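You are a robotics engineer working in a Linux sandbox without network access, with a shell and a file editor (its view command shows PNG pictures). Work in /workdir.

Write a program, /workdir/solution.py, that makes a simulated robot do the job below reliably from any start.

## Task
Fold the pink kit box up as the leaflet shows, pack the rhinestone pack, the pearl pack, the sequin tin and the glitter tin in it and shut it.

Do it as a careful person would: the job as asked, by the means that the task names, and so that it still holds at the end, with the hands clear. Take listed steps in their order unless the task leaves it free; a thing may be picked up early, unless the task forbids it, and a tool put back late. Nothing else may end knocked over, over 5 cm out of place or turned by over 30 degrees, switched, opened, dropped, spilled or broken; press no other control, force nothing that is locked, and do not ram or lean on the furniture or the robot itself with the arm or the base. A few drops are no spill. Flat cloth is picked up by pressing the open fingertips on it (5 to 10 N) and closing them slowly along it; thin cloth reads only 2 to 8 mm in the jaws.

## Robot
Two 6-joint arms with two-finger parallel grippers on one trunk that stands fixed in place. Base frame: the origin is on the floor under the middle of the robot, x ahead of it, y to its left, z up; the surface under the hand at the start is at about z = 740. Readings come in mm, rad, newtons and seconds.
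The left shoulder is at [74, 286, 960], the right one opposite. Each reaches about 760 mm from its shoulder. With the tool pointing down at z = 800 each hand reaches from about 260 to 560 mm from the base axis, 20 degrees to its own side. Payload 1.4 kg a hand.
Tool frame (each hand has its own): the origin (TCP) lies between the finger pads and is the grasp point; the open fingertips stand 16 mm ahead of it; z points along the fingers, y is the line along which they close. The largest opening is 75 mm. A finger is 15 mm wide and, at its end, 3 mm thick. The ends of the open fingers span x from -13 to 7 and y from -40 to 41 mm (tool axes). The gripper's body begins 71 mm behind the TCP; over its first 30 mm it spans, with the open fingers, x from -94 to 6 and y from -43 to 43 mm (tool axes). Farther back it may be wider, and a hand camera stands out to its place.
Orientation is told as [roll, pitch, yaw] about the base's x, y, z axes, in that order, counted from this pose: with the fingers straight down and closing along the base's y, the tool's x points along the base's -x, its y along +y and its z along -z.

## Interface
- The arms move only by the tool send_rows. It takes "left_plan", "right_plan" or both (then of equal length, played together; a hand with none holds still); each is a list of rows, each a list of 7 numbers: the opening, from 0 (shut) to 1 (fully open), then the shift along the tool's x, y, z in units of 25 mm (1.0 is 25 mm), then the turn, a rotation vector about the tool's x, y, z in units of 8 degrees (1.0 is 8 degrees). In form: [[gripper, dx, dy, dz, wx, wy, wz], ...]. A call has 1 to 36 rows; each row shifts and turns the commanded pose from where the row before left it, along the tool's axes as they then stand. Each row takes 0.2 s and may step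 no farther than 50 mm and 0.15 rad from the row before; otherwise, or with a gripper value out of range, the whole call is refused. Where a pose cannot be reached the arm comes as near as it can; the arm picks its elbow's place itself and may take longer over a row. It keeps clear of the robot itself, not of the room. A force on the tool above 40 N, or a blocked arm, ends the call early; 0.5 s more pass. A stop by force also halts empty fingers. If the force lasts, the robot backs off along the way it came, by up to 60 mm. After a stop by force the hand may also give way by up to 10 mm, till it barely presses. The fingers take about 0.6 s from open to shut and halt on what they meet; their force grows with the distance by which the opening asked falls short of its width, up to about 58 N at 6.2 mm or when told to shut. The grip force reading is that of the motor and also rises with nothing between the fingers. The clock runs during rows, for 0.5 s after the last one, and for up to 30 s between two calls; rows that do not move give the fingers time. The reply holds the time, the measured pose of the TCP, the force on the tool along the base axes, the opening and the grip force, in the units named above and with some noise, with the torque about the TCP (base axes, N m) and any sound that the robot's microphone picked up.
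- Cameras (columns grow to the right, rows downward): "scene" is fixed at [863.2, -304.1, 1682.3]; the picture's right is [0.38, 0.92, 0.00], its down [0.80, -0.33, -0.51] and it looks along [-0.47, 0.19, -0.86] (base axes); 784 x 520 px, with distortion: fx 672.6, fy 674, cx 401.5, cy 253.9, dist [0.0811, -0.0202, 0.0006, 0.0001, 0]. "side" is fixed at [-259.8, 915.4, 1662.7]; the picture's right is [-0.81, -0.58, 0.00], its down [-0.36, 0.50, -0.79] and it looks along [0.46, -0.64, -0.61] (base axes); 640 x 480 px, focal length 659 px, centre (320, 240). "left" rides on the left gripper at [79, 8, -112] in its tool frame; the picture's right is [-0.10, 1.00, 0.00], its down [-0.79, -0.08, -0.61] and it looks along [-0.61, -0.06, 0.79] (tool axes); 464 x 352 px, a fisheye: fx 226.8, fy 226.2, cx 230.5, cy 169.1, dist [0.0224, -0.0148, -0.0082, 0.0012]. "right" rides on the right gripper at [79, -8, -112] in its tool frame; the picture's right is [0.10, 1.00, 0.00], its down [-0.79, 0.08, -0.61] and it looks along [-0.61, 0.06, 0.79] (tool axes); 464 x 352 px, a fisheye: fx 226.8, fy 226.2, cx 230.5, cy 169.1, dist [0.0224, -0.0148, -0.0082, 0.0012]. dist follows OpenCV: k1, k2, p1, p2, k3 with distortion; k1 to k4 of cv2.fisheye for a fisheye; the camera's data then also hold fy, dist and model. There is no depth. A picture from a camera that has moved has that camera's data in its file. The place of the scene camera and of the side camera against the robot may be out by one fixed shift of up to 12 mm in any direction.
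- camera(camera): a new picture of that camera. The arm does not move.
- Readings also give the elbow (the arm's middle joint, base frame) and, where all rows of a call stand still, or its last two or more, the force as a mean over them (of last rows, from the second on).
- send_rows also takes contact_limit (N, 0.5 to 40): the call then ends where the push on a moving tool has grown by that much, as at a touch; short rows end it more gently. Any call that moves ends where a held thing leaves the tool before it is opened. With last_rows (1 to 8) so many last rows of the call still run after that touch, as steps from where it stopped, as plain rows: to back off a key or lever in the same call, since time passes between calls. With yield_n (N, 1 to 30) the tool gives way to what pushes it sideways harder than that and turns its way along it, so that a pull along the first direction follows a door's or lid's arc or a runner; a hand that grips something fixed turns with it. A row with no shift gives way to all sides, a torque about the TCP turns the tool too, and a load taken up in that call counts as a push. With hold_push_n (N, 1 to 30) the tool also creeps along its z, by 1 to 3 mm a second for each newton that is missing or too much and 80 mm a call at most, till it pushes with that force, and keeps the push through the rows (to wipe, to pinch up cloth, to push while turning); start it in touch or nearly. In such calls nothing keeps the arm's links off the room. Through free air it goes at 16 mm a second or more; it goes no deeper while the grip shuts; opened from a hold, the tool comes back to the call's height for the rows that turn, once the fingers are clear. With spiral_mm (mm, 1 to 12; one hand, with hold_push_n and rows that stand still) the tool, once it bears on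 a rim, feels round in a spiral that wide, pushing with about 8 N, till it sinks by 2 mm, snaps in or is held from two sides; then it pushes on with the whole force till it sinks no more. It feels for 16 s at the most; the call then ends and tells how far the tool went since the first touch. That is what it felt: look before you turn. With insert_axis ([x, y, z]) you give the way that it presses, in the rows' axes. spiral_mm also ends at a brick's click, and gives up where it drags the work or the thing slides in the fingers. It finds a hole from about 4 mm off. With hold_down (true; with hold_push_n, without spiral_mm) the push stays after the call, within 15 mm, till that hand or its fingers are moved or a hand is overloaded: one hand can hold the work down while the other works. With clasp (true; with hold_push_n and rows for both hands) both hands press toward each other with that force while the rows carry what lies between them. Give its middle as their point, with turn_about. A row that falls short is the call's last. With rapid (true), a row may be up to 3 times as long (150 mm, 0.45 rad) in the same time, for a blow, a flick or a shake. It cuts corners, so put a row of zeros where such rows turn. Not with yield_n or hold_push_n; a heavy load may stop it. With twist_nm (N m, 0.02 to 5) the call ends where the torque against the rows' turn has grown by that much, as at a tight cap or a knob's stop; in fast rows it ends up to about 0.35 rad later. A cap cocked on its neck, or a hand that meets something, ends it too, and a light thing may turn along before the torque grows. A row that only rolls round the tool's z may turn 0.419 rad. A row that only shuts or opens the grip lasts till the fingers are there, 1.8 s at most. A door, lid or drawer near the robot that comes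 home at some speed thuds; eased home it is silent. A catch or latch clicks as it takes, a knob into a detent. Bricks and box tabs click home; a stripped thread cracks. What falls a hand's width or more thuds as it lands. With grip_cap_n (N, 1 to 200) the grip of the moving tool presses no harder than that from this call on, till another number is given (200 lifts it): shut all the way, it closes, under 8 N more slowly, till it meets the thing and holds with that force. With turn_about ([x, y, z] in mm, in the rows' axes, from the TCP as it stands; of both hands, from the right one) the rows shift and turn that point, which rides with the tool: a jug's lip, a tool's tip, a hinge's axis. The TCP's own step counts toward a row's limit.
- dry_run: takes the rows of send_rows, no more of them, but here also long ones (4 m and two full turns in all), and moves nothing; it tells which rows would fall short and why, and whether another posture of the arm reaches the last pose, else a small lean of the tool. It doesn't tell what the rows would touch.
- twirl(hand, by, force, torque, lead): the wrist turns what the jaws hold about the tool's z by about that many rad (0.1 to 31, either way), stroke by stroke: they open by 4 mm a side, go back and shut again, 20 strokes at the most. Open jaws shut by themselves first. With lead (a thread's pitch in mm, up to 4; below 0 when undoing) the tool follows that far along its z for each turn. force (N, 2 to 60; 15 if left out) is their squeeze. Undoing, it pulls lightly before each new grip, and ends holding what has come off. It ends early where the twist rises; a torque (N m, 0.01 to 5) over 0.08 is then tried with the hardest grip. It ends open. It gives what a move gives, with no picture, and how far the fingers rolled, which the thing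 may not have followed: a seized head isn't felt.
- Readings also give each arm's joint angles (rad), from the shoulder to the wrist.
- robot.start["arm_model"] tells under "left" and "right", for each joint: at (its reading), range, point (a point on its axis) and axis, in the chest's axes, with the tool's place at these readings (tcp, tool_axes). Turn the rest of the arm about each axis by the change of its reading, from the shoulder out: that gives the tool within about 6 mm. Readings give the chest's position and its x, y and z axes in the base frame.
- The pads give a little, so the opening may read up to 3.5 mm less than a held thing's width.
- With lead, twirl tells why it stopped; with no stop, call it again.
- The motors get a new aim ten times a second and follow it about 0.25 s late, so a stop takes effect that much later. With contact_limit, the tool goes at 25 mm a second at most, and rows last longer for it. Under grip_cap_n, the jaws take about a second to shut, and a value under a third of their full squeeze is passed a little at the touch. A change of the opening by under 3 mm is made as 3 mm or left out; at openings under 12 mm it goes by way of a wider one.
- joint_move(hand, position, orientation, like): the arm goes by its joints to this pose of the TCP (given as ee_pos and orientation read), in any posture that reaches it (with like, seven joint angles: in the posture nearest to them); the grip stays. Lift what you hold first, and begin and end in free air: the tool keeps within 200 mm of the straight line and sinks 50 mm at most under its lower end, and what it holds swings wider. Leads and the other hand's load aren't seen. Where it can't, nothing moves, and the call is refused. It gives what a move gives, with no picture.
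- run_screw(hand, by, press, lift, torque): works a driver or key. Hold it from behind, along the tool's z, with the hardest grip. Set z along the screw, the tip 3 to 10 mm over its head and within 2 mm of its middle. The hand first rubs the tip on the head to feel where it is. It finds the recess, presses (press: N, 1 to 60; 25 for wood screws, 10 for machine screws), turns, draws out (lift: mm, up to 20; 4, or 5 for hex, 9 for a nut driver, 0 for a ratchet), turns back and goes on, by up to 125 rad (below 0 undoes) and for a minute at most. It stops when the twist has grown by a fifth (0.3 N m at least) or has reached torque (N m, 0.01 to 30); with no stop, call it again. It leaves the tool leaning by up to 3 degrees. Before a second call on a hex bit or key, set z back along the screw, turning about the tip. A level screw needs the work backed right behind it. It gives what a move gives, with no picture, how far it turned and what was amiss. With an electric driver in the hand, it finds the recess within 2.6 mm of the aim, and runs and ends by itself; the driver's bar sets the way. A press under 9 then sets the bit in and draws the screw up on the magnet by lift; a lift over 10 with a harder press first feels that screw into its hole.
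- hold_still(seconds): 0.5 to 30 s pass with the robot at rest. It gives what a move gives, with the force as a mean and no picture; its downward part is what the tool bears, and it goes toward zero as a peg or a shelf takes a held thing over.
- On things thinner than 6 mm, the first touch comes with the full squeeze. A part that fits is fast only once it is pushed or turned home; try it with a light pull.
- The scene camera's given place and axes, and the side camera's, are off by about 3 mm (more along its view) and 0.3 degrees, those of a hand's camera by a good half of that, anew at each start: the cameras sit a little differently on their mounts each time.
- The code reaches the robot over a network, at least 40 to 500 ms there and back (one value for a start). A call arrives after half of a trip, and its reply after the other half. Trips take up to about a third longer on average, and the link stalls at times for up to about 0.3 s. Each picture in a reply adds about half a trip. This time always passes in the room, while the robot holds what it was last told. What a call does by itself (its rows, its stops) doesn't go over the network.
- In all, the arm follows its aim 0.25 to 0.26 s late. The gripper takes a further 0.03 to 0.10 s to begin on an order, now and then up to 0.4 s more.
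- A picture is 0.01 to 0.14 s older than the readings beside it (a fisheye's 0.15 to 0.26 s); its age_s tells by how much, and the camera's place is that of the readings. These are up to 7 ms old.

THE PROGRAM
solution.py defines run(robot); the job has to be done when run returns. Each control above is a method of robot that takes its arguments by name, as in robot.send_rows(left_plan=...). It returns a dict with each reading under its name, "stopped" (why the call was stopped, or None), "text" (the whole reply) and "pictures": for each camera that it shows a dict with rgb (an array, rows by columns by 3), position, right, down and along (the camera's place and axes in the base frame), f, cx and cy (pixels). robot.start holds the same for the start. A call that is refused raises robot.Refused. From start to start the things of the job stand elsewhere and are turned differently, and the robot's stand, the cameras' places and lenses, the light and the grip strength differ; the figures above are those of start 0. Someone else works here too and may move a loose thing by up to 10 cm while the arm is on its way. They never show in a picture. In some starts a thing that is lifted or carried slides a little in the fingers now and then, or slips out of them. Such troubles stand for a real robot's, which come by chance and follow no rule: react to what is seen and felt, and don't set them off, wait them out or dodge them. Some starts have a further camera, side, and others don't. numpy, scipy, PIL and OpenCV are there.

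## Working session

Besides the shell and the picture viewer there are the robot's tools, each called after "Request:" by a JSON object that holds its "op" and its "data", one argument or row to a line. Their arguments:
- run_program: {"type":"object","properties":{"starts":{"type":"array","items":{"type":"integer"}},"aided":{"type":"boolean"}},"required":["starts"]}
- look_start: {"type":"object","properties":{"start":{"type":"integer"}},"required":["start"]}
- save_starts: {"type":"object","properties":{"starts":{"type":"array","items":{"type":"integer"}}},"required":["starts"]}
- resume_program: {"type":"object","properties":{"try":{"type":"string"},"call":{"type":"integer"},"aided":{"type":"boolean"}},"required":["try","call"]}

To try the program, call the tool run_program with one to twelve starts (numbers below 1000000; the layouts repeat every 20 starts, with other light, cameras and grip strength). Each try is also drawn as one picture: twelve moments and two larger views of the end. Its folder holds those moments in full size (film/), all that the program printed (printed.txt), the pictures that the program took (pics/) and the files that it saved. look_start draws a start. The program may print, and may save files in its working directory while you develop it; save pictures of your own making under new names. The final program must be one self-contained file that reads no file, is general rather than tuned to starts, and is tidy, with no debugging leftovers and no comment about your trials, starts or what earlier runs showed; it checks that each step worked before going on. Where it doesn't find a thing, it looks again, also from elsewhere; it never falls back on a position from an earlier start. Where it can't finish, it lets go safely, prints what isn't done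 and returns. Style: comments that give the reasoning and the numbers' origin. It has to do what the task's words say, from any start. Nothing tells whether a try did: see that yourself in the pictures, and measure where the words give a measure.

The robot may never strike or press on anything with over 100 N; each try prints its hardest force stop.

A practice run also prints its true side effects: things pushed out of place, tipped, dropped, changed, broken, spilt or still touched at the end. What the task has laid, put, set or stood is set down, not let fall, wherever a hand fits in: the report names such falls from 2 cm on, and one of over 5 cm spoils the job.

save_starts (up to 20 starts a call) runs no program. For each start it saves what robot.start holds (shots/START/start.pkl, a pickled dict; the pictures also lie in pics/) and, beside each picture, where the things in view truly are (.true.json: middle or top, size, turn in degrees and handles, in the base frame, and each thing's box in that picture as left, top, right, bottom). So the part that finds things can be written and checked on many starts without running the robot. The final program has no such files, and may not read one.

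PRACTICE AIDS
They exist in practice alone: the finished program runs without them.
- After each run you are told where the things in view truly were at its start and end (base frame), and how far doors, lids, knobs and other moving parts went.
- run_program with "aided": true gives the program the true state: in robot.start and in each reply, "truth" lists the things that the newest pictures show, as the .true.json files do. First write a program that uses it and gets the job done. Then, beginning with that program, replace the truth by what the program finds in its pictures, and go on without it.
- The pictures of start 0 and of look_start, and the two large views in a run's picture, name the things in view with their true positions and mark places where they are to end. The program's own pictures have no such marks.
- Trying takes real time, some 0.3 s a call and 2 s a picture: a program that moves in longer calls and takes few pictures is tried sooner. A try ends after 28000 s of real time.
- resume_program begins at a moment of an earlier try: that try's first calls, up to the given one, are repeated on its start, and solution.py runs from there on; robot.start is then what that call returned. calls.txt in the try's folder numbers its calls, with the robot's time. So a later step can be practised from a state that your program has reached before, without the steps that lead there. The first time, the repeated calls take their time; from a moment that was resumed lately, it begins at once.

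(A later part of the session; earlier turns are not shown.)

```bash
cd /workdir && cat head.py geo.py arm.py camc.py box.py
```

```text
import math

import cv2
import numpy as np
from scipy.ndimage import map_coordinates
from scipy.optimize import least_squares
from scipy.spatial.transform import Rotation

# ---------------------------------------------------------------- geometry

X, Y, Z = np.eye(3)
DOWN = np.diag([-1.0, 1.0, -1.0])  # the tool's axes at orientation [0, 0, 0]


class Failed(Exception):
    """A step cannot be done, or did not work."""


def unit(v):
    v = np.asarray(v, float)
    return v / np.linalg.norm(v, axis=-1, keepdims=True)


def expm(w):
    return Rotation.from_rotvec(w).as_matrix()


def rotvec(R):
    return Rotation.from_matrix(R).as_rotvec()


def spin(axis, angle):
    """Rotation(s) about the x, y or z axis (0, 1, 2), in rad."""
    angle = np.asarray(angle, float)
    R = np.zeros(angle.shape + (3, 3))
    i, j = (axis + 1) % 3, (axis + 2) % 3
    R[..., axis, axis] = 1
    R[..., i, i] = R[..., j, j] = np.cos(angle)
    R[..., j, i] = np.sin(angle)
    R[..., i, j] = -R[..., j, i]
    return R


def rot(axis, degrees):
    return expm(np.multiply.outer(np.radians(degrees), unit(axis)))


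def pose(R, p):
    R, p = np.asarray(R, float), np.asarray(p, float)
    T = np.zeros(np.broadcast_shapes(R.shape[:-2], p.shape[:-1]) + (4, 4))
    T[..., :3, :3], T[..., :3, 3], T[..., 3, 3] = R, p, 1
    return T


def shift(p):
    return pose(np.eye(3), p)


def twist(x):
    return pose(expm(x[3:]), x[:3])


def inv(T):
    R = np.swapaxes(T[..., :3, :3], -1, -2)
    return pose(R, -(R @ T[..., :3, 3:])[..., 0])


def app(T, p):
    """Point(s) p moved by the pose(s) T."""
    p = np.asarray(p, float)
    if p.ndim == 1:
        return T[..., :3, :3] @ p + T[..., :3, 3]
    return p @ np.swapaxes(T[..., :3, :3], -1, -2) + T[..., None, :3, 3]


def square(M):
    """The rotation nearest to a matrix of rounded axes."""
    U, _, V = np.linalg.svd(M)
    return U @ V


def between(A, B, t):
    """Pose(s) at the fraction(s) t of the straight way from A to B."""
    turn = np.multiply.outer(t, rotvec(A[:3, :3].T @ B[:3, :3]))
    return pose(A[:3, :3] @ expm(turn), A[:3, 3] + np.multiply.outer(t, B[:3, 3] - A[:3, 3]))


def gap(A, B):
    """Distance (mm) and angle (rad) between two poses."""
    return np.linalg.norm(A[:3, 3] - B[:3, 3]), np.linalg.norm(rotvec(A[:3, :3].T @ B[:3, :3]))


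def heading(v):
    return math.degrees(math.atan2(v[1], v[0]))


def wrap(degrees):
    return (degrees + 180) % 360 - 180


# ---------------------------------------------------------------- the arms

JOINTS = [0, 1, 3, 4, 5, 6]  # the third of the seven readings is a dummy
AXES = (2, 1, 1, 1, 0, 2)  # yaw, three pitches, swing, roll
STIFFNESS = np.array([80, 80, 80, 10, 10, 10])  # N m per rad of the joints' servos
LAG = np.array([4, 15, 11, 10, 8, 7]) / 1000  # rad by which friction holds each joint back
TIP = np.array([-2.5, 0, 16])  # the middle of the fingertips' ends, in tool axes

# The readings come from the motors, so the true hand lies elsewhere. What explains that, with the
# spread expected of each part: joint zeros, joint scales, sag (rad per m of lever), backlash,
# the place of the arm's foot and that of the tool.
ERROR_SPREAD = np.r_[[0.03, 0.03, 0.03, 0.07, 0.05, 0.05], [0.008] * 6, [0.01, 0.02, 0.02, 0.08, 0.08, 0.08],
                     [0.0015] * 6, [25.0] * 3, [0.012] * 3, [1.5] * 3, [0.006] * 3]
ERROR_MEAN = np.r_[[0, 0.01, 0.01, 0.04, 0, 0], [0] * 12, [-0.0027, -0.001, -0.001, -0.0015, -0.0005, -0.0005],
                   [20, 0, 0], [0] * 9]

# Balls that cover an arm: link (upper arm, forearm, two wrist links), place on the link, radius.
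ARM_BALLS = np.array([
    [1, 130, 0, 0, 35], [1, 200, 0, 0, 35], [1, 264, 0, 0, 45], [2, 40, 0, 40, 40], [2, 90, 0, 38, 32],
    [2, 140, 0, 22, 35], [2, 195, 0, 12, 32], [2, 255, 0, -2, 49], [3, 39, 0, -26, 28], [3, 70, 0, -79, 34],
    [3, 19, 0, -79, 31], [4, 0, 0, 0, 33], [4, 0, 0, -32, 32]], float)
# Balls that cover the hand, in tool axes: place, radius, and how the ball moves with the jaws.
HAND_BALLS = np.array(
    [[-42, 0, -108, 32, 0], [84, 0, -116, 14, 0], [55, 0, -122, 8, 0], [25, 0, -128, 8, 0]]
    + [[x, s * y, z, r, s * jaw] for s in (1, -1) for x, y, z, r, jaw in [
        (-78, 27, -86, 17, 0), (-44, 27, -86, 17, 0), (-10, 27, -86, 17, 0),
        (-6, 14, -58, 14, 1), (-32, 13, -58, 14, 1), (-58, 11, -60, 13, 1), (-84, 9, -62, 11, 1),
        (-4, 9, -34, 10, 1), (-22, 8, -32, 10, 1), (-40, 7, -40, 9, 1),
        (0, 5, -14, 6, 1), (-12, 5, -14, 6, 1), (-24, 5, -17, 6, 1), (1, 3, 0, 4, 1), (-13, 3, -1, 4, 1)]], float)


class Arm:
    """One arm: its kinematics, its errors as far as they are known, and what it was last told."""

    def __init__(self, start, hand):
        self.hand, self.side = hand, 1 if hand == "left" else -1
        self.take_model(start["arm_model"][hand], pose(square(np.array(start["chest axes"]).T), start["chest position"]))
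        self.set_errors(np.zeros(len(ERROR_MEAN)))
        self.grip = 75.0
        self.touch = TIP  # where on the tool it pushes
        self.way = np.zeros(6)  # the way each joint last turned
        self.shots = []
        self.read(start)
        self.rebase()

    def take_model(self, model, chest):
        """Brings the given joints into the form: yaw, three pitches in one plane, swing, roll."""
        points = app(chest, np.array(model["point"])[JOINTS])
        axes = unit(np.array(model["axis"])[JOINTS] @ chest[:3, :3].T)
        tool = chest @ pose(square(np.array(model["tool_axes"]).T), model["tcp"])
        self.q0, self.limits = np.array(model["at"])[JOINTS], np.array(model["range"])[JOINTS]
        out = np.cross(axes[1], Z)
        out *= np.sign(out @ (points[3] - points[0]))
        self.foot = points[0] * [1, 1, 0]
        plane = pose(spin(2, math.atan2(out[1], out[0])), self.foot)
        p, a, tool = app(inv(plane), points), axes @ plane[:3, :3], inv(plane) @ tool
        forward = a[4] * np.sign(a[4] @ (p[4] - p[3]))
        wrist = p[4] + forward * (forward @ (p[5] - p[4]))  # where the last two axes cross
        pitch = [math.atan2(-v[2], v[0]) for v in (p[2] - p[1], p[3] - p[2], forward)]
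        hand = spin(1, -pitch[2]) @ tool[:3, :3] @ DOWN
        self.t0 = np.array([math.atan2(out[1], out[0]), pitch[0], pitch[1] - pitch[0], pitch[2] - pitch[1],
                            math.atan2(-hand[1, 2], hand[2, 2]), math.atan2(-hand[0, 1], hand[0, 0])])
        self.sign = np.sign([a[0, 2], a[1, 1], a[2, 1], a[3, 1], a[4] @ forward, -a[5] @ tool[:3, 2]])
        self.steps = np.array([self.foot, p[1] * [1, 0, 1], X * np.linalg.norm(p[2] - p[1]), X * np.linalg.norm(p[3] - p[2]),
                               spin(1, -pitch[2]) @ (wrist - p[3]) * [1, 0, 1], np.zeros(3)])
        self.tool = np.eye(4)
        self.tool = inv(self.links(self.q0)[5]) @ plane @ tool

    def set_errors(self, e):
        self.errors = e
        self.backlash = e[18:24]
        self.foot_error = shift(self.foot + 900 * Z) @ twist(e[24:30]) @ shift(-self.foot - 900 * Z)
        self.tool_error = twist(e[30:36])

    def read(self, reply):
        self.motors = np.array(reply[self.hand + "_joint angles"])[JOINTS]
        self.width = reply[self.hand + "_width"]
        self.force = np.array(reply[self.hand + "_force"])

    def rebase(self):
        """After a stop the robot takes the measured pose as its command."""
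        self.q_goal = self.q_sent = self.q
        self.queue, self.push, self.trim = [], np.zeros(3), np.zeros(6)
        self.q_command = self.motors.copy()
        self.command = self.nominal(self.motors)

    @property
    def q(self):
        return self.motors + self.backlash * self.way

    @property
    def pose(self):
        return self.fk(self.q)

    @property
    def goal(self):
        return self.fk(self.q_goal)

    def links(self, q):
        t = self.t0 + self.sign * (np.asarray(q) - self.q0)
        frames, T = [], np.eye(4)
        for i, axis in enumerate(AXES):
            T = T @ pose(spin(axis, t[..., i]), self.steps[i])
            frames.append(T)
        return frames

    def nominal(self, q):
        """The tool's pose as the robot reckons it."""
        return self.links(q)[5] @ self.tool

    def levers(self, q):
        """Lever (m) of the hand's weight about each joint."""
        frames = self.links(q)
        weight = app(frames[5] @ self.tool, [-35, 0, -110])
        return self.sign * np.stack([(np.cross(weight - T[..., :3, 3], -Z) * T[..., :3, axis]).sum(-1)
                                     for T, axis in zip(frames, AXES)], -1) / 1000

    def bend(self, q):
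        e = self.errors
        return e[:6] + e[6:12] * (q - self.q0) + e[12:18] * self.levers(q)

    def true_links(self, q):
        return [self.foot_error @ T for T in self.links(q + self.bend(q))]

    def fk(self, q):
        """The tool's true pose."""
        return self.true_links(q)[5] @ self.tool @ self.tool_error

    def ik(self, G):
        """Joint angles for true pose(s), and how far (rad) they stay from the joints' ends."""
        F = inv(self.foot_error) @ G @ inv(self.tool @ self.tool_error)
        w = F[..., :3, 3] - self.foot
        yaw = np.arctan2(w[..., 1], w[..., 0])
        R = spin(2, -yaw) @ F[..., :3, :3]
        pitch = np.arctan2(R[..., 0, 2], R[..., 2, 2])
        swing = np.arcsin(np.clip(-R[..., 1, 2], -1, 1))
        roll = np.arctan2(R[..., 1, 0], R[..., 1, 1])
        offset = spin(1, pitch) @ self.steps[4] + self.steps[1]
        out, down = np.hypot(w[..., 0], w[..., 1]) - offset[..., 0], offset[..., 2] - w[..., 2]
        l1, l2 = self.steps[2, 0], self.steps[3, 0]
        stretch = (out ** 2 + down ** 2 - l1 ** 2 - l2 ** 2) / (2 * l1 * l2)
        elbow = np.arccos(np.clip(stretch, -1, 1))
        shoulder = np.arctan2(down, out) - np.arctan2(l2 * np.sin(elbow), l1 + l2 * np.cos(elbow))
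        t = np.stack([yaw, shoulder, elbow, pitch - shoulder - elbow, swing, roll], -1)
        true = self.q0 + self.sign * (t - self.t0)
        q = true - self.bend(true - self.bend(true))
        spare = np.minimum(q - self.limits[:, 0], self.limits[:, 1] - q).min(-1)
        return q, np.minimum(spare, 3 * (0.97 - stretch))  # a straight elbow counts as an end

    def balls(self, q, width, nominal=False):
        """Middles and radii of the balls that cover arm and hand."""
        frames = self.links(q) if nominal else self.true_links(q)
        arm = [app(frames[int(b[0])], b[1:4])[..., None, :] for b in ARM_BALLS]
        hand = HAND_BALLS[:, :3] + np.outer(HAND_BALLS[:, 4] * width / 2, Y)
        return np.concatenate(arm + [app(frames[5] @ self.tool, hand)], -2), np.r_[ARM_BALLS[:, 4], HAND_BALLS[:, 3]]

    def line(self, A, B, step):
        """Joint angles, one set a row, along the straight line between two poses."""
        distance, angle = gap(A, B)
        n = max(1, math.ceil(distance / step - 0.05), math.ceil(angle / min(0.1, step / 100)))
        q, spare = self.ik(between(A, B, np.arange(1, n + 1) / n))
        if spare.min() < 0.035:
            raise Failed(f"the {self.hand} arm does not reach {B[:3, 3].round()}")
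        return list(q)

    def swing(self, q0, q1, step=40):
        """Joint angles, one set a row, straight in the joints."""
        distance, angle = gap(self.fk(q0), self.fk(q1))
        n = max(1, math.ceil(1.2 * distance / step), math.ceil(angle / 0.09), math.ceil(np.abs(q1 - q0).max() / 0.1))
        return list(np.linspace(q0, q1, n + 1)[1:])

    def add(self, path, push=None, grip=None):
        """Queues these joint angles. The push (N) and the opening (mm) change evenly on the way."""
        start = np.r_[self.push, self.grip]
        self.push = self.push if push is None else np.asarray(push, float)
        self.grip = self.grip if grip is None else grip
        for q, rest in zip(path, np.linspace(start, np.r_[self.push, self.grip], len(path) + 1)[1:]):
            self.queue.append((q, rest[:3], rest[3]))
        self.q_goal = self.queue[-1][0]
        return self

    def to(self, G=None, step=30, push=None, grip=None, rows=1):
        """Queues a straight move, in rows that change the push by 3 N at most."""
        A = self.goal
        G = A if G is None else G
        rows = max(rows, 0 if push is None else math.ceil(np.linalg.norm(push - self.push) / 3))
        path = self.line(A, G, step)
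        if len(path) < rows:
            path = list(self.ik(between(A, G, np.arange(1, rows + 1) / rows))[0])
        return self.add(path, push, grip)

    def give(self, q, push):
        """How far the soft joints are bent by pushing with this force at the fingertip."""
        frames = self.true_links(q)
        tip = app(frames[5] @ self.tool, self.touch)
        torques = [(np.cross(tip - T[..., :3, 3], push) * T[..., :3, axis]).sum(-1) for T, axis in zip(frames, AXES)]
        return self.sign * np.stack(torques, -1) / 1000 / STIFFNESS

    def rows(self, count):
        """The next rows of the queue. Each joint is told more by what friction, backlash and the push take."""
        rows, steps, self.queue = [], self.queue[:count], self.queue[count:]
        for q, push, grip in steps + steps[-1:] * (count - len(steps)):
            self.way = np.clip(self.way + (q - self.q_sent) / 0.002, -1, 1)
            self.q_sent = q
            self.q_command = np.clip(q + (LAG - self.backlash) * self.way + self.give(q, push) + self.trim,
                                     self.limits[:, 0] + 0.02, self.limits[:, 1] - 0.02)
            T = self.nominal(self.q_command)
            distance, angle = gap(self.command, T)
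            T = between(self.command, T, min(1, 49 / max(distance, 1e-6), 0.147 / max(angle, 1e-6)))
            step, self.command = inv(self.command) @ T, T
            rows.append([float(v) for v in np.r_[np.clip(grip / 75, 0, 1), step[:3, 3] / 25,
                                                 np.degrees(rotvec(step[:3, :3])) / 8]])
        return rows

    def calibrate(self):
        """Fits the errors to the shots: tool poses seen by the hand camera, each with its weight matrix."""
        motors, ways, seen, weights = (np.array(x) for x in zip(*self.shots))
        unseen, at_start = inv(seen), self.nominal(self.q0)[:3, 3]

        def misfit(x):
            self.set_errors(ERROR_MEAN + x * ERROR_SPREAD)
            T = self.fk(np.vstack([motors + self.backlash * ways, self.q0]))
            D = unseen @ T[:-1]
            e = weights @ np.concatenate([D[:, :3, 3], rotvec(D[:, :3, :3])], 1)[..., None]
            # In the start posture the fingertips are only some millimetres from their reading.
            return np.r_[e.ravel(), (T[-1, :3, 3] - at_start) / 7, x]

        fit = least_squares(misfit, (self.errors - ERROR_MEAN) / ERROR_SPREAD, loss="soft_l1", f_scale=2.5)
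        return np.linalg.norm(misfit(fit.x)[:6 * len(seen)].reshape(-1, 6), axis=1)


# ---------------------------------------------------------------- cameras

class Cam:
    """One picture with its lens. T is the camera's pose (right, down, along), at first as given."""

    def __init__(self, picture):
        self.rgb = picture["rgb"]
        self.f = np.array([picture["f"], picture.get("fy", picture["f"])])
        self.c = np.array([picture["cx"], picture["cy"]])
        self.fisheye = picture.get("model") == "fisheye"
        self.dist = np.array(picture.get("dist", np.zeros(5)), float)
        axes = np.column_stack([picture["right"], picture["down"], picture["along"]])
        self.T = pose(square(axes), picture["position"])

    def project(self, points, T=None):
        p = app(inv(self.T if T is None else T), np.atleast_2d(points))
        k = self.dist
        if self.fisheye:
            r = np.hypot(p[..., 0], p[..., 1]) + 1e-9
            t = np.arctan2(r, p[..., 2])
            t2 = np.minimum(t * t, 2.0)
            scale = t * (1 + t2 * (k[0] + t2 * (k[1] + t2 * (k[2] + t2 * k[3])))) / r
            return p[..., :2] * scale[..., None] * self.f + self.c
        depth = np.maximum(p[..., 2], 1.0)
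        x, y = p[..., 0] / depth, p[..., 1] / depth
        r2 = np.minimum(x * x + y * y, 1.5)
        scale = 1 + r2 * (k[0] + r2 * (k[1] + r2 * k[4]))
        return np.stack([x * scale + 2 * k[2] * x * y + k[3] * (r2 + 2 * x * x),
                         y * scale + k[2] * (r2 + 2 * y * y) + 2 * k[3] * x * y], -1) * self.f + self.c

    def rays(self, pixels):
        """Unit directions, in the camera's axes, of these pixels."""
        n, k = (np.atleast_2d(pixels) - self.c) / self.f, self.dist
        if self.fisheye:
            r = t = np.linalg.norm(n, axis=1) + 1e-9
            for _ in range(8):
                t2 = np.minimum(t * t, 2.0)
                t = r / (1 + t2 * (k[0] + t2 * (k[1] + t2 * (k[2] + t2 * k[3]))))
            return np.column_stack([n * (np.sin(t) / r)[:, None], np.cos(t)])
        n = cv2.undistortPoints(n[:, None], np.eye(3), k)[:, 0]
        return unit(np.column_stack([n, np.ones(len(n))]))

    def on_plane(self, pixels, z):
        d = self.rays(pixels) @ self.T[:3, :3].T
        return self.T[:3, 3] + d * ((z - self.T[2, 3]) / d[:, 2])[:, None]


# ---------------------------------------------------------------- the box

# The flat blank, in mm from the middle of its base and of the card's 3 mm: u across, v toward the lid.
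# Each panel: the panel it hangs on, a point on the crease, the heading away from the crease, its outline.
def mirrored(half):
    return half + [(-u, v) for u, v in half[::-1]]


PANELS = {
    "base": (None, (0, 0), 0, mirrored([(81.5, -86.5), (81.5, 86.5)])),
    "front wall": ("base", (0, -86.5), -90, mirrored([(80.5, -139.5), (80.5, -86.5)])),
    "wall top": ("front wall", (0, -139.5), -90, mirrored([(79.7, -146.5), (79.7, -139.5)])),
    "inner wall": ("wall top", (0, -146.5), -90, mirrored(
        [(26, -197), (29, -200), (61, -200), (64, -197), (76, -197), (79.5, -146.5)])),
    "back wall": ("base", (0, 86.5), 90, mirrored([(80.5, 86.5), (80.5, 139.5)])),
    "lid": ("back wall", (0, 139.5), 90, mirrored([(76.5, 139.5), (76.5, 303)])),
    "lid flap": ("lid", (0, 303), 90, mirrored([(73, 303), (59.3, 349.3)])),
}
for _name, _s in (("left", -1), ("right", 1)):
    for _part, (_parent, _at, _out, _shape) in {
        " side": ("base", (81.5, 0), 90 - 90 * _s, [(81.5, -83), (134.4, -83), (134.4, 84.5), (81.5, 84.5)]),
        " front ear": (_name + " side", (108, -83), -90, [(84.5, -142.7), (122.3, -142.7), (132.7, -122.7), (132.7, -83), (84.5, -83)]),
        " back ear": (_name + " side", (108, 84.5), 90, [(84.5, 84.5), (132.7, 84.5), (132.7, 124.7), (122.3, 144.3), (84.5, 144.3)]),
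        " lid wing": ("lid", (75.5, 225), 90 - 90 * _s, [(75.5, 146), (87.7, 150), (96.3, 156.7), (110, 175), (121, 196.7),
                                                         (121, 281.3), (75.5, 298.6)]),
    }.items():
        PANELS[_name + _part] = (_parent, (_s * _at[0], _at[1]), _out, [(_s * u, v) for u, v in _shape][::_s])
CREASES = {name: pose(rot(Z, out), (*at, 0)) for name, (_, at, out, _) in PANELS.items()}


class Box:
    """The box as it is believed to be: the pose of its base and the angle of each crease."""

    def __init__(self, T, angles=None):
        self.T = T
        self.angles = dict.fromkeys(PANELS, 0.0) | (angles or {})

    def folded(self, angles):
        return Box(self.T, self.angles | angles)

    def frames(self):
        """For each panel, the pose that takes its place on the flat blank to its place in the room."""
        frames = {None: self.T}
        for name, (parent, *_) in PANELS.items():
            fold = pose(spin(1, -math.radians(self.angles[name])), np.zeros(3))
            frames[name] = frames[parent] @ CREASES[name] @ fold @ inv(CREASES[name])
        del frames[None]
        return frames

    def crease(self, name):
        """A frame on the crease: x toward the panel where it lies unfolded, z the way that it folds."""
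        return self.frames()[PANELS[name][0]] @ CREASES[name]

    def room(self, middles, radii, but=()):
        """How far these balls stay from the card."""
        least = np.full(middles.shape[:-2], np.inf)
        for name, T in self.frames().items():
            if name not in but:
                p, outline = app(inv(T), middles), np.array(PANELS[name][3])
                beside = np.maximum(np.maximum(outline.min(0) - p[..., :2], p[..., :2] - outline.max(0)), 0)
                least = np.minimum(least, (np.sqrt((beside ** 2).sum(-1) + p[..., 2] ** 2) - radii - 1.5).min(-1))
        return least
```

```bash
cd /workdir && cat flat.py dev.py dev2.py
```

```text
HALF=[(0,-197),(25,-197),None,(29,-200),(61,-200),None,(64,-197),(76,-197),(79.7,-143),None,(84.5,-142.7),(122.3,-142.7),(132.7,-122.7),(132.7,-84),None,(134.4,-82),(134.4,84),None,(132.7,86),(132.7,124.7),(122.3,144.3),(86,144.3),None,(87.7,150),(96.3,156.7),(110,175),(121,196.7),(121,281.3),(79,297.3),None,(72.3,305.3),(59.3,349.3),(0,349.3)]
def outline(step=5):
    P=[];N=[]
    for s in(1,-1):
        for a,b in zip(HALF[:-1],HALF[1:]):
            if a is None or b is None: continue
            a=np.array(a,float);b=np.array(b,float);l=np.linalg.norm(b-a)
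            if l<8: continue
            t=(b-a)/l
            for d in np.arange(3,l-2,step):
                p=a+t*d;P.append([s*p[0],p[1],1.5]);N.append([s*t[1],-t[0],0])
    return np.array(P),np.array(N)
def flat_fit(c,B,T=None,ranges=(22,12,6,3,2)):
    P0,N=outline();P0=app(B,P0);N=N@B[:3,:3].T;T=c.T.copy() if T is None else T
    im=cv2.GaussianBlur(c.rgb.astype('f4'),(0,0),0.7)
    for rng in ranges:
        P=P0-np.outer(((T[:3,3]-P0)*N).sum(1)>0,[0,0,2.0])
        p=c.project(P,T);t=c.project(P+np.cross([0,0,1],N),T)-p;n=np.column_stack([t[:,1],-t[:,0]]);n/=np.linalg.norm(n,axis=1)[:,None]+1e-9
        n*=np.sign(((c.project(P+N,T)-p)*n).sum(1))[:,None]
        s=np.arange(-rng-3,rng+3.1,.5);Xs=p[:,None]+s[None,:,None]*n[:,None]
        pr=np.stack([map_coordinates(im[...,k],[Xs[...,1],Xs[...,0]],order=1) for k in range(3)],-1)
        g=pr[:,4:-8,0]-pr[:,8:-4,0];ins=pr[:,:-12];out=pr[:,12:]
        ok=(out[...,1]>out[...,0]+12)&(ins[...,0]>ins[...,1]-3)&(ins[...,0]>130)
        i=np.clip(np.argmax(g*ok,1),1,g.shape[1]-2);a=np.arange(len(i));good=(g*ok)[a,i]>25
        y0,y1,y2=g[a,i-1],g[a,i],g[a,i+1];d=s[6:-6][i]+np.clip(0.5*(y0-y2)/np.minimum(y0-2*y1+y2,-1e-3),-1,1)*.5
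        q=(p+n*d[:,None])[good];nn=n[good];PP=P[good]
        if good.sum()<30: return None
        f=lambda x:np.r_[((c.project(PP,T@pose(expm(x[3:]/200),x[:3]))-q)*nn).sum(1),x*.03]
        r=least_squares(f,np.zeros(6),loss='cauchy',f_scale=max(.5,rng/6));T=T@pose(expm(r.x[3:]/200),r.x[:3])
    return dict(T=T,n=good.sum(),res=np.median(np.abs(r.fun)),P=PP,px=q,nn=nn,cam=c)

def weight(f,m):
    T=f['T']@inv(m);g=lambda x:((f['cam'].project(f['P'],T@twist(x)@m)-f['px'])*f['nn']).sum(1)
    e=g(np.zeros(6));ok=np.abs(e)<1;Jm=np.column_stack([(g(d)-e)/d.max() for d in np.eye(6)*[.1,.1,.1,.001,.001,.001]])[ok]
    return T,np.linalg.cholesky(Jm.T@Jm/len(Jm)+1e-9*np.eye(6)).T/.2
import pickle
np.set_printoptions(precision=1,suppress=True,linewidth=200)
def lean(x_heading,toward=0,by=0):
    """Tool axes: x points to x_heading, then the fingers are leaned so that they point toward that heading."""
    x_heading,toward,by=np.broadcast_arrays(*(np.radians(np.asarray(v,float)) for v in(x_heading,toward,by)))
    return spin(2,toward)@spin(1,-by)@spin(2,x_heading-toward+math.pi)@DOWN
def grid(*axes): return [g.ravel() for g in np.meshgrid(*axes,indexing='ij')]
def tip_at(R,p,t=TIP): return pose(R,np.asarray(p,float)-R@np.asarray(t,float))
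NA=len(ARM_BALLS)
def apart(p,r,p2,r2):
    d=np.sqrt(np.maximum((p**2).sum(-1)[...,:,None]+(p2**2).sum(-1)[...,None,:]-2*p@np.swapaxes(p2,-1,-2),0))
    return (d-r[:,None]-r2).min((-1,-2))
class Rig:
    def __init__(s,robot):
        s.robot=robot;st=robot.start;s.L=Arm(st,'left');s.R=Arm(st,'right');s.arms={'left':s.L,'right':s.R};s.log=[];s.r=robot.start;s.calls=0
    def other(s,a): return s.R if a is s.L else s.L
    def room(s,a,q,width):
        p,r=a.balls(q,width)
        bar=np.hypot(np.maximum(p[...,0]-162,0),np.maximum(p[...,2]-860,0))-r
        sh=np.hypot(p[...,0]-70,p[...,1]-a.side*295)-r-55
        b=app(inv(s.B0),p);leaf=(175-b[...,0])*.9+(b[...,2]+10)*.42-r
        floor=np.where(r>9,p[...,2]-r-752,99)
        return np.minimum(np.minimum(bar[...,7:].min(-1),sh[...,8:].min(-1)),np.minimum(leaf.min(-1),floor.min(-1)))
    def mutual(s,a,q,w,qo,wo):
        o=s.other(a);return np.minimum(apart(*a.balls(q,w),*o.balls(qo,wo)),apart(*[x[...,:NA+4,:] if x.ndim>1 else x[:NA+4] for x in a.balls(q,w,True)+o.balls(qo,wo,True)]))
    def choose(s,a,G,cost,width,others=None,wo=75,tag=''):
        """G: candidates x waypoints."""
        q,spare=a.ik(G);spare=spare.min(1);ok=np.flatnonzero(spare>.08)
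        if not len(ok): raise Failed('no reach '+tag)
        c=s.room(a,q[ok],width).min(1);cost=np.broadcast_to(cost,spare.shape)
        if others is not None:
            for qo in others: c=np.minimum(c,s.mutual(a,q[ok],width,qo,wo).min(1))
        score=cost[ok]+np.maximum(0,.3-spare[ok])*60+np.maximum(0,25-c)*.6+np.maximum(0,8-c)*10;i=np.argmin(score)
        print('   choose',tag,a.hand,len(ok),'clear',round(c[i]),'spare',round(spare[ok[i]],2),'cost',round(cost[ok[i]]))
        if c[i]<0: raise Failed('no room '+tag)
        return ok[i],q[ok[i]]
    def play(s,**k):
        while True:
            arms=[a for a in s.arms.values() if a.queue]
            if not arms: return s.r
            n=min(36,max(len(a.queue) for a in arms))
            r=s.robot.send_rows(**{a.hand+'_plan':a.rows(n) for a in arms},**k);s.r=r;s.calls+=1
            for a in s.arms.values(): a.read(r)
            bad=[x for x in r if 'out of reach' in x]
            snd=[l for l in r['text'].split('\n') if not l.startswith(('left','right','chest','clock','stops so far'))]
            if snd and not r['stopped']: print('TEXT',snd)
            s.log.append(('move',{a.hand:(a.motors.copy(),a.q_sent.copy(),a.q_command.copy(),a.way.copy(),a.force,a.width,r[a.hand+'_torque']) for a in arms},r['clock']))
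            if r['stopped'] or bad:
                print('STOP',str(r['stopped'])[:75],[(x[:5],r[x][:90]) for x in bad])
                for a in arms: a.rebase();a.lost=True
                if bad: raise Failed('short')
    def go(s,a,G=None,step=30,push=None,grip=None,rows=1,**k): a.to(G,step,push,grip,rows);return s.play(**k)
    def travel(s,a,G,g=None,floor=815):
        """Up, over and down to G."""
        o=s.other(a);A=a.goal;best=None
        def low(T): p,r=a.balls(a.ik(T)[0],75);return (p[:,2]-r).min()
        for extra,aside in((0,0),(30,0),(0,60),(0,130),(60,60),(60,130),(0,200)):
            try:
                up=[shift(Z*max(0,floor+extra-low(T)))@T for T in(A,G)]
                q1,q2=a.ik(up[0])[0],a.ik(up[1])[0];mid=(q1+q2)/2;mid[0]+=a.sign[0]*a.side*aside/400
                for _ in range(12):
                    p,r=a.balls(mid,75)
                    if (p[:,2]-r).min()>floor+extra: break
                    mid[1]-=.04
                over=a.swing(q1,mid)+a.swing(mid,q2)
                path=(a.line(A,up[0],25) if up[0][2,3]>A[2,3] else[]),over,(a.line(up[1],G,20) if up[1][2,3]>G[2,3] else[])
            except Failed: continue
            Q=np.array(over);w=max(a.width,g or 0);c=min(s.room(a,Q,w).min(),s.mutual(a,Q,w,o.q,o.width).min())
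            if best is None or c>best[0]+3: best=c,path
            if c>15: break
        if best is None or best[0]<0: raise Failed(f'no way {best and best[0]}')
        a.trim=np.zeros(6)
        for part,grip in zip(best[1],(None,g,None)):
            if part: a.add(part,np.zeros(3),grip)
        return s.play()
    def park(s,a,g=None): return s.travel(a,pose(lean(180+a.side*10,a.side*10,10),[330,a.side*(380 if a.side<0 else 450),900]),g)
    def pic(s,c,tag=''):
        r=s.robot.camera(camera=c);s.calls+=1;s.truth={t['name'].replace('pink kit box','').strip():t for t in r.get('truth',[])}
        s.log.append(('pic',c,tag,r['pictures'][c],{h:(a.q.copy(),a.pose,a.width,a.motors.copy(),a.way.copy()) for h,a in s.arms.items()},s.truth));return Cam(r['pictures'][c])
    def wait(s,t):
        s.r=s.robot.hold_still(seconds=t);s.calls+=1
        for a in s.arms.values(): a.read(s.r)
    def peek(s,c,tag=''):
        s.pic(c,tag);T=s.truth;b=T.get('')
        if b: s.B=pose(rot(Z,b['yaw']),b['centre'][:2]+[750.5])
        s.box=Box(s.B,(s.box.angles if hasattr(s,'box') else {})|{k:t['now'] for k,t in T.items() if 'now' in t})
    def tell(s,tag,c='scene'):
        s.peek(c,tag);T=s.truth;b=T.get('')
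        print(tag,'(%d %d %d)'%(*b['centre'][:2],b['yaw'])+(' tilt %d'%b['tilt'] if b['tilt'] else '') if b else None,' '.join(''.join(w[0] for w in k.split())+'=%.1f'%t['now'] for k,t in T.items() if 'now' in t and abs(t['now'])>=1))
    def where(s,a,t=TIP):
        print('   ',a.hand[0],'tip',app(inv(s.B)@a.pose,t),'goal',app(inv(s.B)@a.goal,t),'F',a.force,'w',a.width)
    def mark(s,name):
        d={k:v for k,v in s.__dict__.items() if k not in('robot','log','r','L','R','arms','truth','box')};d['boxstate']=(s.box.T,s.box.angles)
        pickle.dump(dict(rig=d,arms={h:a.__dict__ for h,a in s.arms.items()}),open(f'ck_{name}.pkl','wb'));print('MARK',name,s.calls)
    def save(s): pickle.dump(s.log,open('log.pkl','wb'))
def restore(c,robot=None):
    D=Rig.__new__(Rig);D.__dict__.update(c['rig']);D.robot=robot;D.log=[];D.arms={}
    for h,d in c['arms'].items(): a=Arm.__new__(Arm);a.__dict__=dict(queue=[],push=np.zeros(3),trim=np.zeros(6),touch=TIP,q_sent=d['q_goal'])|d;D.arms[h]=a;a.grip=a.grip*75 if 'queue' not in d else a.grip
    if hasattr(D,'boxstate'): D.box=Box(*D.boxstate)
    D.L,D.R=D.arms['left'],D.arms['right'];return D
def resume(robot):
    import base64
    return restore(pickle.loads(base64.b64decode(CK)),robot)
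def truth_box(T):
    t=[x for x in T if x['name']=='pink kit box'][0];return pose(rot(Z,t['yaw']),t['centre'][:2]+[750.5])
def shot(D,a,c,ranges=(22,12,6,3,2)):
    m=inv(a.nominal(a.motors))@c.T;f=flat_fit(c,D.B,a.pose@m,ranges)
    if f and f['res']<.4 and f['n']>60 and gap(f['T'],a.pose@m)[0]<45: a.shots.append((a.motors.copy(),a.way.copy(),*weight(f,m)));return a.calibrate()
def cal_all(D):
    rng=np.random.default_rng(0);B=D.B
    for a in(D.L,D.R): print(shot(D,a,Cam(D.robot.start['pictures'][a.hand]),(35,22,12,6,3,2)));a.rebase()
    for a,o in((D.R,D.L),(D.L,D.R)):
        D.park(o);n=0
        while len(a.shots)<11 and n<3000:
            n+=1;h=150 if len(a.shots)<3 else rng.uniform(50,110);p=app(B,[rng.uniform(-130,130),rng.uniform(-150,200 if a.side>0 else 100),h]);az=heading(p-a.foot)
            G=pose(lean(az+180+rng.uniform(-80,80),az+rng.uniform(-70,70),rng.uniform(0,45)),p);q,sp=a.ik(G)
            if sp<.2 or min(D.room(a,q,75),D.mutual(a,q,75,o.q,75))<40: continue
            try: D.travel(a,G,floor=790)
            except Failed: continue
            D.go(a);e=shot(D,a,D.pic(a.hand,'cal'))
        print(a.hand,'cal',e)
def rate(D,a,G,cost,width,boxes,but=(),push=0):
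    """Scores candidates x waypoints."""
    q,spare=a.ik(G);spare=spare.min(1);ok=np.flatnonzero(spare>.08)
    q=q[ok];room=D.room(a,q,width).min(1) if len(ok) else np.zeros(0);p,r=a.balls(q+a.give(q,-push*Z),width,True)
    if len(ok): room=np.minimum(room,(np.hypot(np.maximum(p[...,0]-162,0),np.maximum(p[...,2]-860,0))-r)[...,7:].min((1,2))-5)
    p,r=a.balls(q,width)
    card=np.min([b.room(p,r,but).min(1) for b in boxes],0) if len(ok) else room
    sc=cost[ok]+np.maximum(0,.3-spare[ok])*60+np.maximum(0,20-room)*.5+np.maximum(0,6-room)*10+np.maximum(0,8-card)*2+np.maximum(0,1-card)*20
    o=np.argsort(sc);o=o[(room[o]>0)&(card[o]>-1)]
    return ok[o],q[o],sc[o]
def holders(D,a,pts,pcost,boxes,panel='base'):
    T=boxes[0].frames()[panel];az=heading(app(T,[*pts[0],0])-a.foot)
    xh,tw,by,k=grid(np.arange(-90,91,30),np.arange(-90,91,30),[0,12,24,36,48],np.arange(len(pts)));m=(by>0)|(tw==0);xh,tw,by,k=xh[m],tw[m],by[m],k[m]
    R=lean(az+180+xh,az+tw,by);P=app(T,np.c_[np.array(pts),np.full(len(pts),1.5)])[k]
    corners=np.array([[x,y,16] for x in(-10,5) for y in(-3,3)]);c=corners@np.swapaxes(R,1,2);wt=np.exp(-(c[...,2]-c[...,2].min(1,keepdims=True))*2);low=(c*wt[...,None]).sum(1)/wt.sum(1)[:,None]
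    G=np.stack([pose(R,P-low+Z*z) for z in(60,0)],1);i,q,sc=rate(D,a,G,np.array(pcost)[k]+by*.15+(by/20)**2+abs(xh)*.01,0,boxes)
    return G[i],q,sc,np.c_[np.array(pts)[k],xh,tw,by][i]
def pair(D,opts):
    """opts: per arm (pusher G,q,score,info,width, holder G,q,score,info)."""
    best=None
    for a,(G,q,sc,info,w),(HG,hq,hsc,hinfo) in opts:
        o=D.other(a);hq=hq[:400,-1]
        for i in range(min(len(sc),14)):
            if not len(hq) or best and sc[i]+hsc[0]>best[0]: break
            c=np.min([D.mutual(o,hq,0,qq,w) for qq in q[i]],0);tot=sc[i]+hsc[:400]+np.maximum(0,30-c)*.4+np.maximum(0,10-c)*10;j=np.argmin(tot)
            if c[j]>0 and(best is None or tot[j]<best[0]): best=tot[j],a,G[i],HG[j],info[i],hinfo[j],c[j]
    if best is None: raise Failed('no pair')
    print('   choose',best[1].hand,'pushes',best[4],'hold',best[5],'clear',round(best[6]),'score',round(best[0],1));return best[1:4]+(best[4],)
def pad_pose(F,y,flip,psi,tilt,w,x,z):
    """Pad's tip at (x,y,z) of the crease frame, facing the crease."""
    R=spin(1,-np.radians(tilt))@spin(0,np.radians(psi))@lean(90*flip);sg=np.sign(R[...,0,1]);cx=np.where(np.abs(psi)<1,-2.5,np.where(R[...,2,0]<0,5,-10))
    t=np.stack(np.broadcast_arrays(cx,sg*w/2,16.),-1)
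    return F@pose(R,np.stack(np.broadcast_arrays(x,y,z),-1)-(R@t[...,None])[...,0])
def plan_lift(D,name,L,ys,end,pts,pcost,panel='base',w=50):
    F=D.box.crease(name);boxes=[D.box.folded({name:t}) for t in(0,60,end)];opts=[]
    y,flip,psi,tilt=grid(ys,[1,-1],[0,-10,10,-20,20,-30,30],[-6,-12])
    r=L-13;way=[(L+4,40),(L+4,-1.5)]+[(r*math.cos(t),r*math.sin(t)) for t in np.radians([50,end])]
    G=np.stack([pad_pose(F,y,flip,psi,tilt,w,x,z) for x,z in way],1)
    for a in(D.L,D.R):
        i,q,sc=rate(D,a,G,abs(psi)*.25+abs(y-ys[0])*.02-tilt*.1,w,[D.box],but=[name])
        if len(i): opts.append((a,(G[i],q,sc,np.c_[y,flip,psi,tilt][i],w),holders(D,D.other(a),pts,pcost,boxes,panel)))
    return pair(D,opts)
def pinch_pose(F,y,flip,psi,tilt,w,x,z=1.5):
    """The inner pad's tip at (x,y,z) of the crease frame, the other finger outward."""
    R=spin(1,-np.radians(tilt))@spin(0,np.radians(psi))@lean(90*flip);sg=np.sign(lean(90*flip)[...,0,1]);cx=np.where(np.abs(psi)<1,-2.5,np.where(psi*flip<0,5,-10))
    t=np.stack(np.broadcast_arrays(cx,-sg*w/2,16.),-1)
    return F@pose(R,np.stack(np.broadcast_arrays(x,y,z),-1)-(R@t[...,None])[...,0])
def plan_pinch(D,name,L,ys):
    F=D.box.crease(name);best=None
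    y,flip,psi,top=grid(ys,[1,-1],[0,-12,12],[40,32,24])
    G=np.stack([pinch_pose(F,y,flip,psi,t+0*top,w,x,z) for t,w,x,z in((-2,75,L-71,1.5),(top,62,-12,3),(top,75,-12,3),(0,75,-15,60))],1)
    for a in(D.L,D.R):
        q=a.ik(G)[0][:,:3];qc=q+a.give(q,-22*Z);sp=np.minimum(qc-a.limits[:,0],a.limits[:,1]-qc).min((1,2))
        i,q,sc=rate(D,a,G,abs(psi)*.5+abs(y-ys[0])*.02+(40-top)*.5+np.maximum(0,.06-sp)*300,75,[D.box],but=[name,PANELS[name][0]])
        if len(i) and(best is None or sc[0]<best[0]): best=sc[0],a,y[i[0]],flip[i[0]],psi[i[0]],top[i[0]]
    if best is None: raise Failed('no pinch '+name)
    print('   choose',name,best[1].hand,best[2:],round(best[0],1));return best[1:]
def raise_flap(D,name,L,ys,overs=(110,),N=22):
    a,y,flip,psi,top=plan_pinch(D,name,L,ys);D.park(D.other(a));F=D.box.crease(name)
    P=lambda *x:pinch_pose(F,y,flip,psi,*x);inner=lambda w:app(inv(P(0,w,0,0)),app(F,[0,y,0]))
    def wh(tag):
        T=inv(F)@a.pose;i=app(T,inner(a.width));o=app(T,inner(-a.width))
        print('  ',tag,'in',i[::2],'out',o[::2],'F',a.force@F[:3,:3],'w',a.width,'g',D.r[a.hand+'_grasp_force'],end=' ');D.tell('',a.hand);return i[0]
    D.travel(a,P(0,75,L-71,40),75);fails=0
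    while D.box.angles[name]<48 and fails<3:
        th=D.box.angles[name];F=D.box.crease(name);ex=L*math.cos(math.radians(th))+1.5*math.sin(math.radians(th));d=min(26,71-ex);t=-2.3 if th<5 else 2
        a.touch=TIP if th<5 else inner(75)
        a.to(P(t,75,-d,8),12,grip=75).to(P(t,75,-d),3,-3*Z).to(push=-N*Z);D.play();wh('pressed')
        w=d+ex-5;D.go(a,P(t,w+1.5,-d+1.5),3,grip=w,rows=3);x=wh('pinched')
        while t<top:
            if D.r[a.hand+'_grasp_force']<9: w=min(w,a.width-.5)-3;x+=1
            t=min(top,t+8);a.touch=inner(w);D.go(a,P(t,w+1,x,1.5+3*math.sin(math.radians(t))),30,grip=w,rows=2);x=wh(round(t))
            if D.box.angles[name]<t-4: fails+=1;break
        a.to(P(t,75,x),20,grip=75,rows=2).to(P(2,75,min(x,-8),8),15,0*Z);D.play();wh('open')
    if fails==3: return
    F=D.box.crease(name);a.touch=inner(75)
    a.to(P(2,75,-12,8),12).to(P(2,75,-12),3,-3*Z).to(push=-N*Z);D.play()
    for w in(35,25,14): a.touch=inner(w);D.go(a,P(2,w,-12),4,grip=w);wh(w)
    C=lambda t:F@pose(spin(1,-math.radians(t-90)),np.zeros(3))@inv(F)@P(0,0,0,10)
    a.touch=TIP;a.to(P(0,14,-9,10),4,0*Z).to(C(90),4,grip=1,rows=3);D.play();wh('clamped')
    for t in overs:
        D.go(a,C(t),10,-4*Z,grip=1);wh(t);a.to(C(90),10,0*Z).to(grip=40,rows=2);D.play();wh('rest')
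    D.go(a,shift(Z*55)@a.goal,15)
def jaws(L,d,th,phi):
    """Opening at which the outer finger touches the flap."""
    t,p=math.radians(th),math.radians(phi);d0=d*math.cos(p)-(1.5+3*math.sin(p))*math.sin(p)
    if th-phi<90: return d0+L*math.cos(t-p)+1.5*math.sin(t-p)
    return (d*math.sin(t)+(1.5+3*math.sin(p))*math.cos(t)+1.5)/math.sin(t-p)
def overfold(D,name,L,plan,peak,N=22,wait=0):
    a,y,flip,psi,top=plan;F=D.box.crease(name)
    P=lambda *x:pinch_pose(F,y,flip,psi,*x);inner=lambda w:app(inv(P(0,w,0,0)),app(F,[0,y,0]))
    def wh(tag):
        T=inv(F)@a.pose;i=app(T,inner(a.width));o=app(T,inner(-a.width))
        print('  ',tag,'in',i[::2],'out',o[::2],'F',a.force@F[:3,:3],'w',a.width,'g',D.r[a.hand+'_grasp_force'],end=' ');D.tell('',a.hand);return i[0]
    th=D.box.angles[name];d=min(60,71-L*math.cos(math.radians(th))-1.5*math.sin(math.radians(th)))
    D.go(a,P(2,75,-d,60),20,grip=75);a.touch=inner(75)
    a.to(P(2,75,-d,8),12).to(P(2,75,-d),3,-3*Z).to(push=-N*Z);D.play();wh('pressed')
    def phi(t):
        p=2+(32-2)*min(1,(t-th)/max(105-th,25))
        while t-p>90 and d*math.sin(math.radians(p))/math.sin(math.radians(t-p))>40: p-=.5
        return p
    for part in np.array_split(np.linspace(th,peak,13)[1:],3):
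        for t in part:
            p=phi(t);w=jaws(L,d,t,p);a.to(P(p,w,-d,1.5+3*math.sin(math.radians(p))),20,grip=w)
        a.touch=inner(w);D.play();wh((round(t),round(p),round(w)))
    if wait: D.robot.hold_still(seconds=wait);D.calls+=1;wh('waited')
    a.to(P(30,75,-d),10,grip=75).to(P(5,75,-d+15,10),10,0*Z).to(P(0,75,-25,60),15);D.play();wh('REST')
def resync(D,a):
    T=a.command;r=D.robot.joint_move(hand=a.hand,position=T[:3,3].tolist(),orientation=Rotation.from_matrix(T[:3,:3]@DOWN).as_euler('xyz').tolist(),like=np.insert(a.q_command,2,0).tolist());D.calls+=1
    for b in D.arms.values(): b.read(r)
    print('   resync',r['stopped'],app(inv(a.goal)@a.pose,TIP)-TIP)
```

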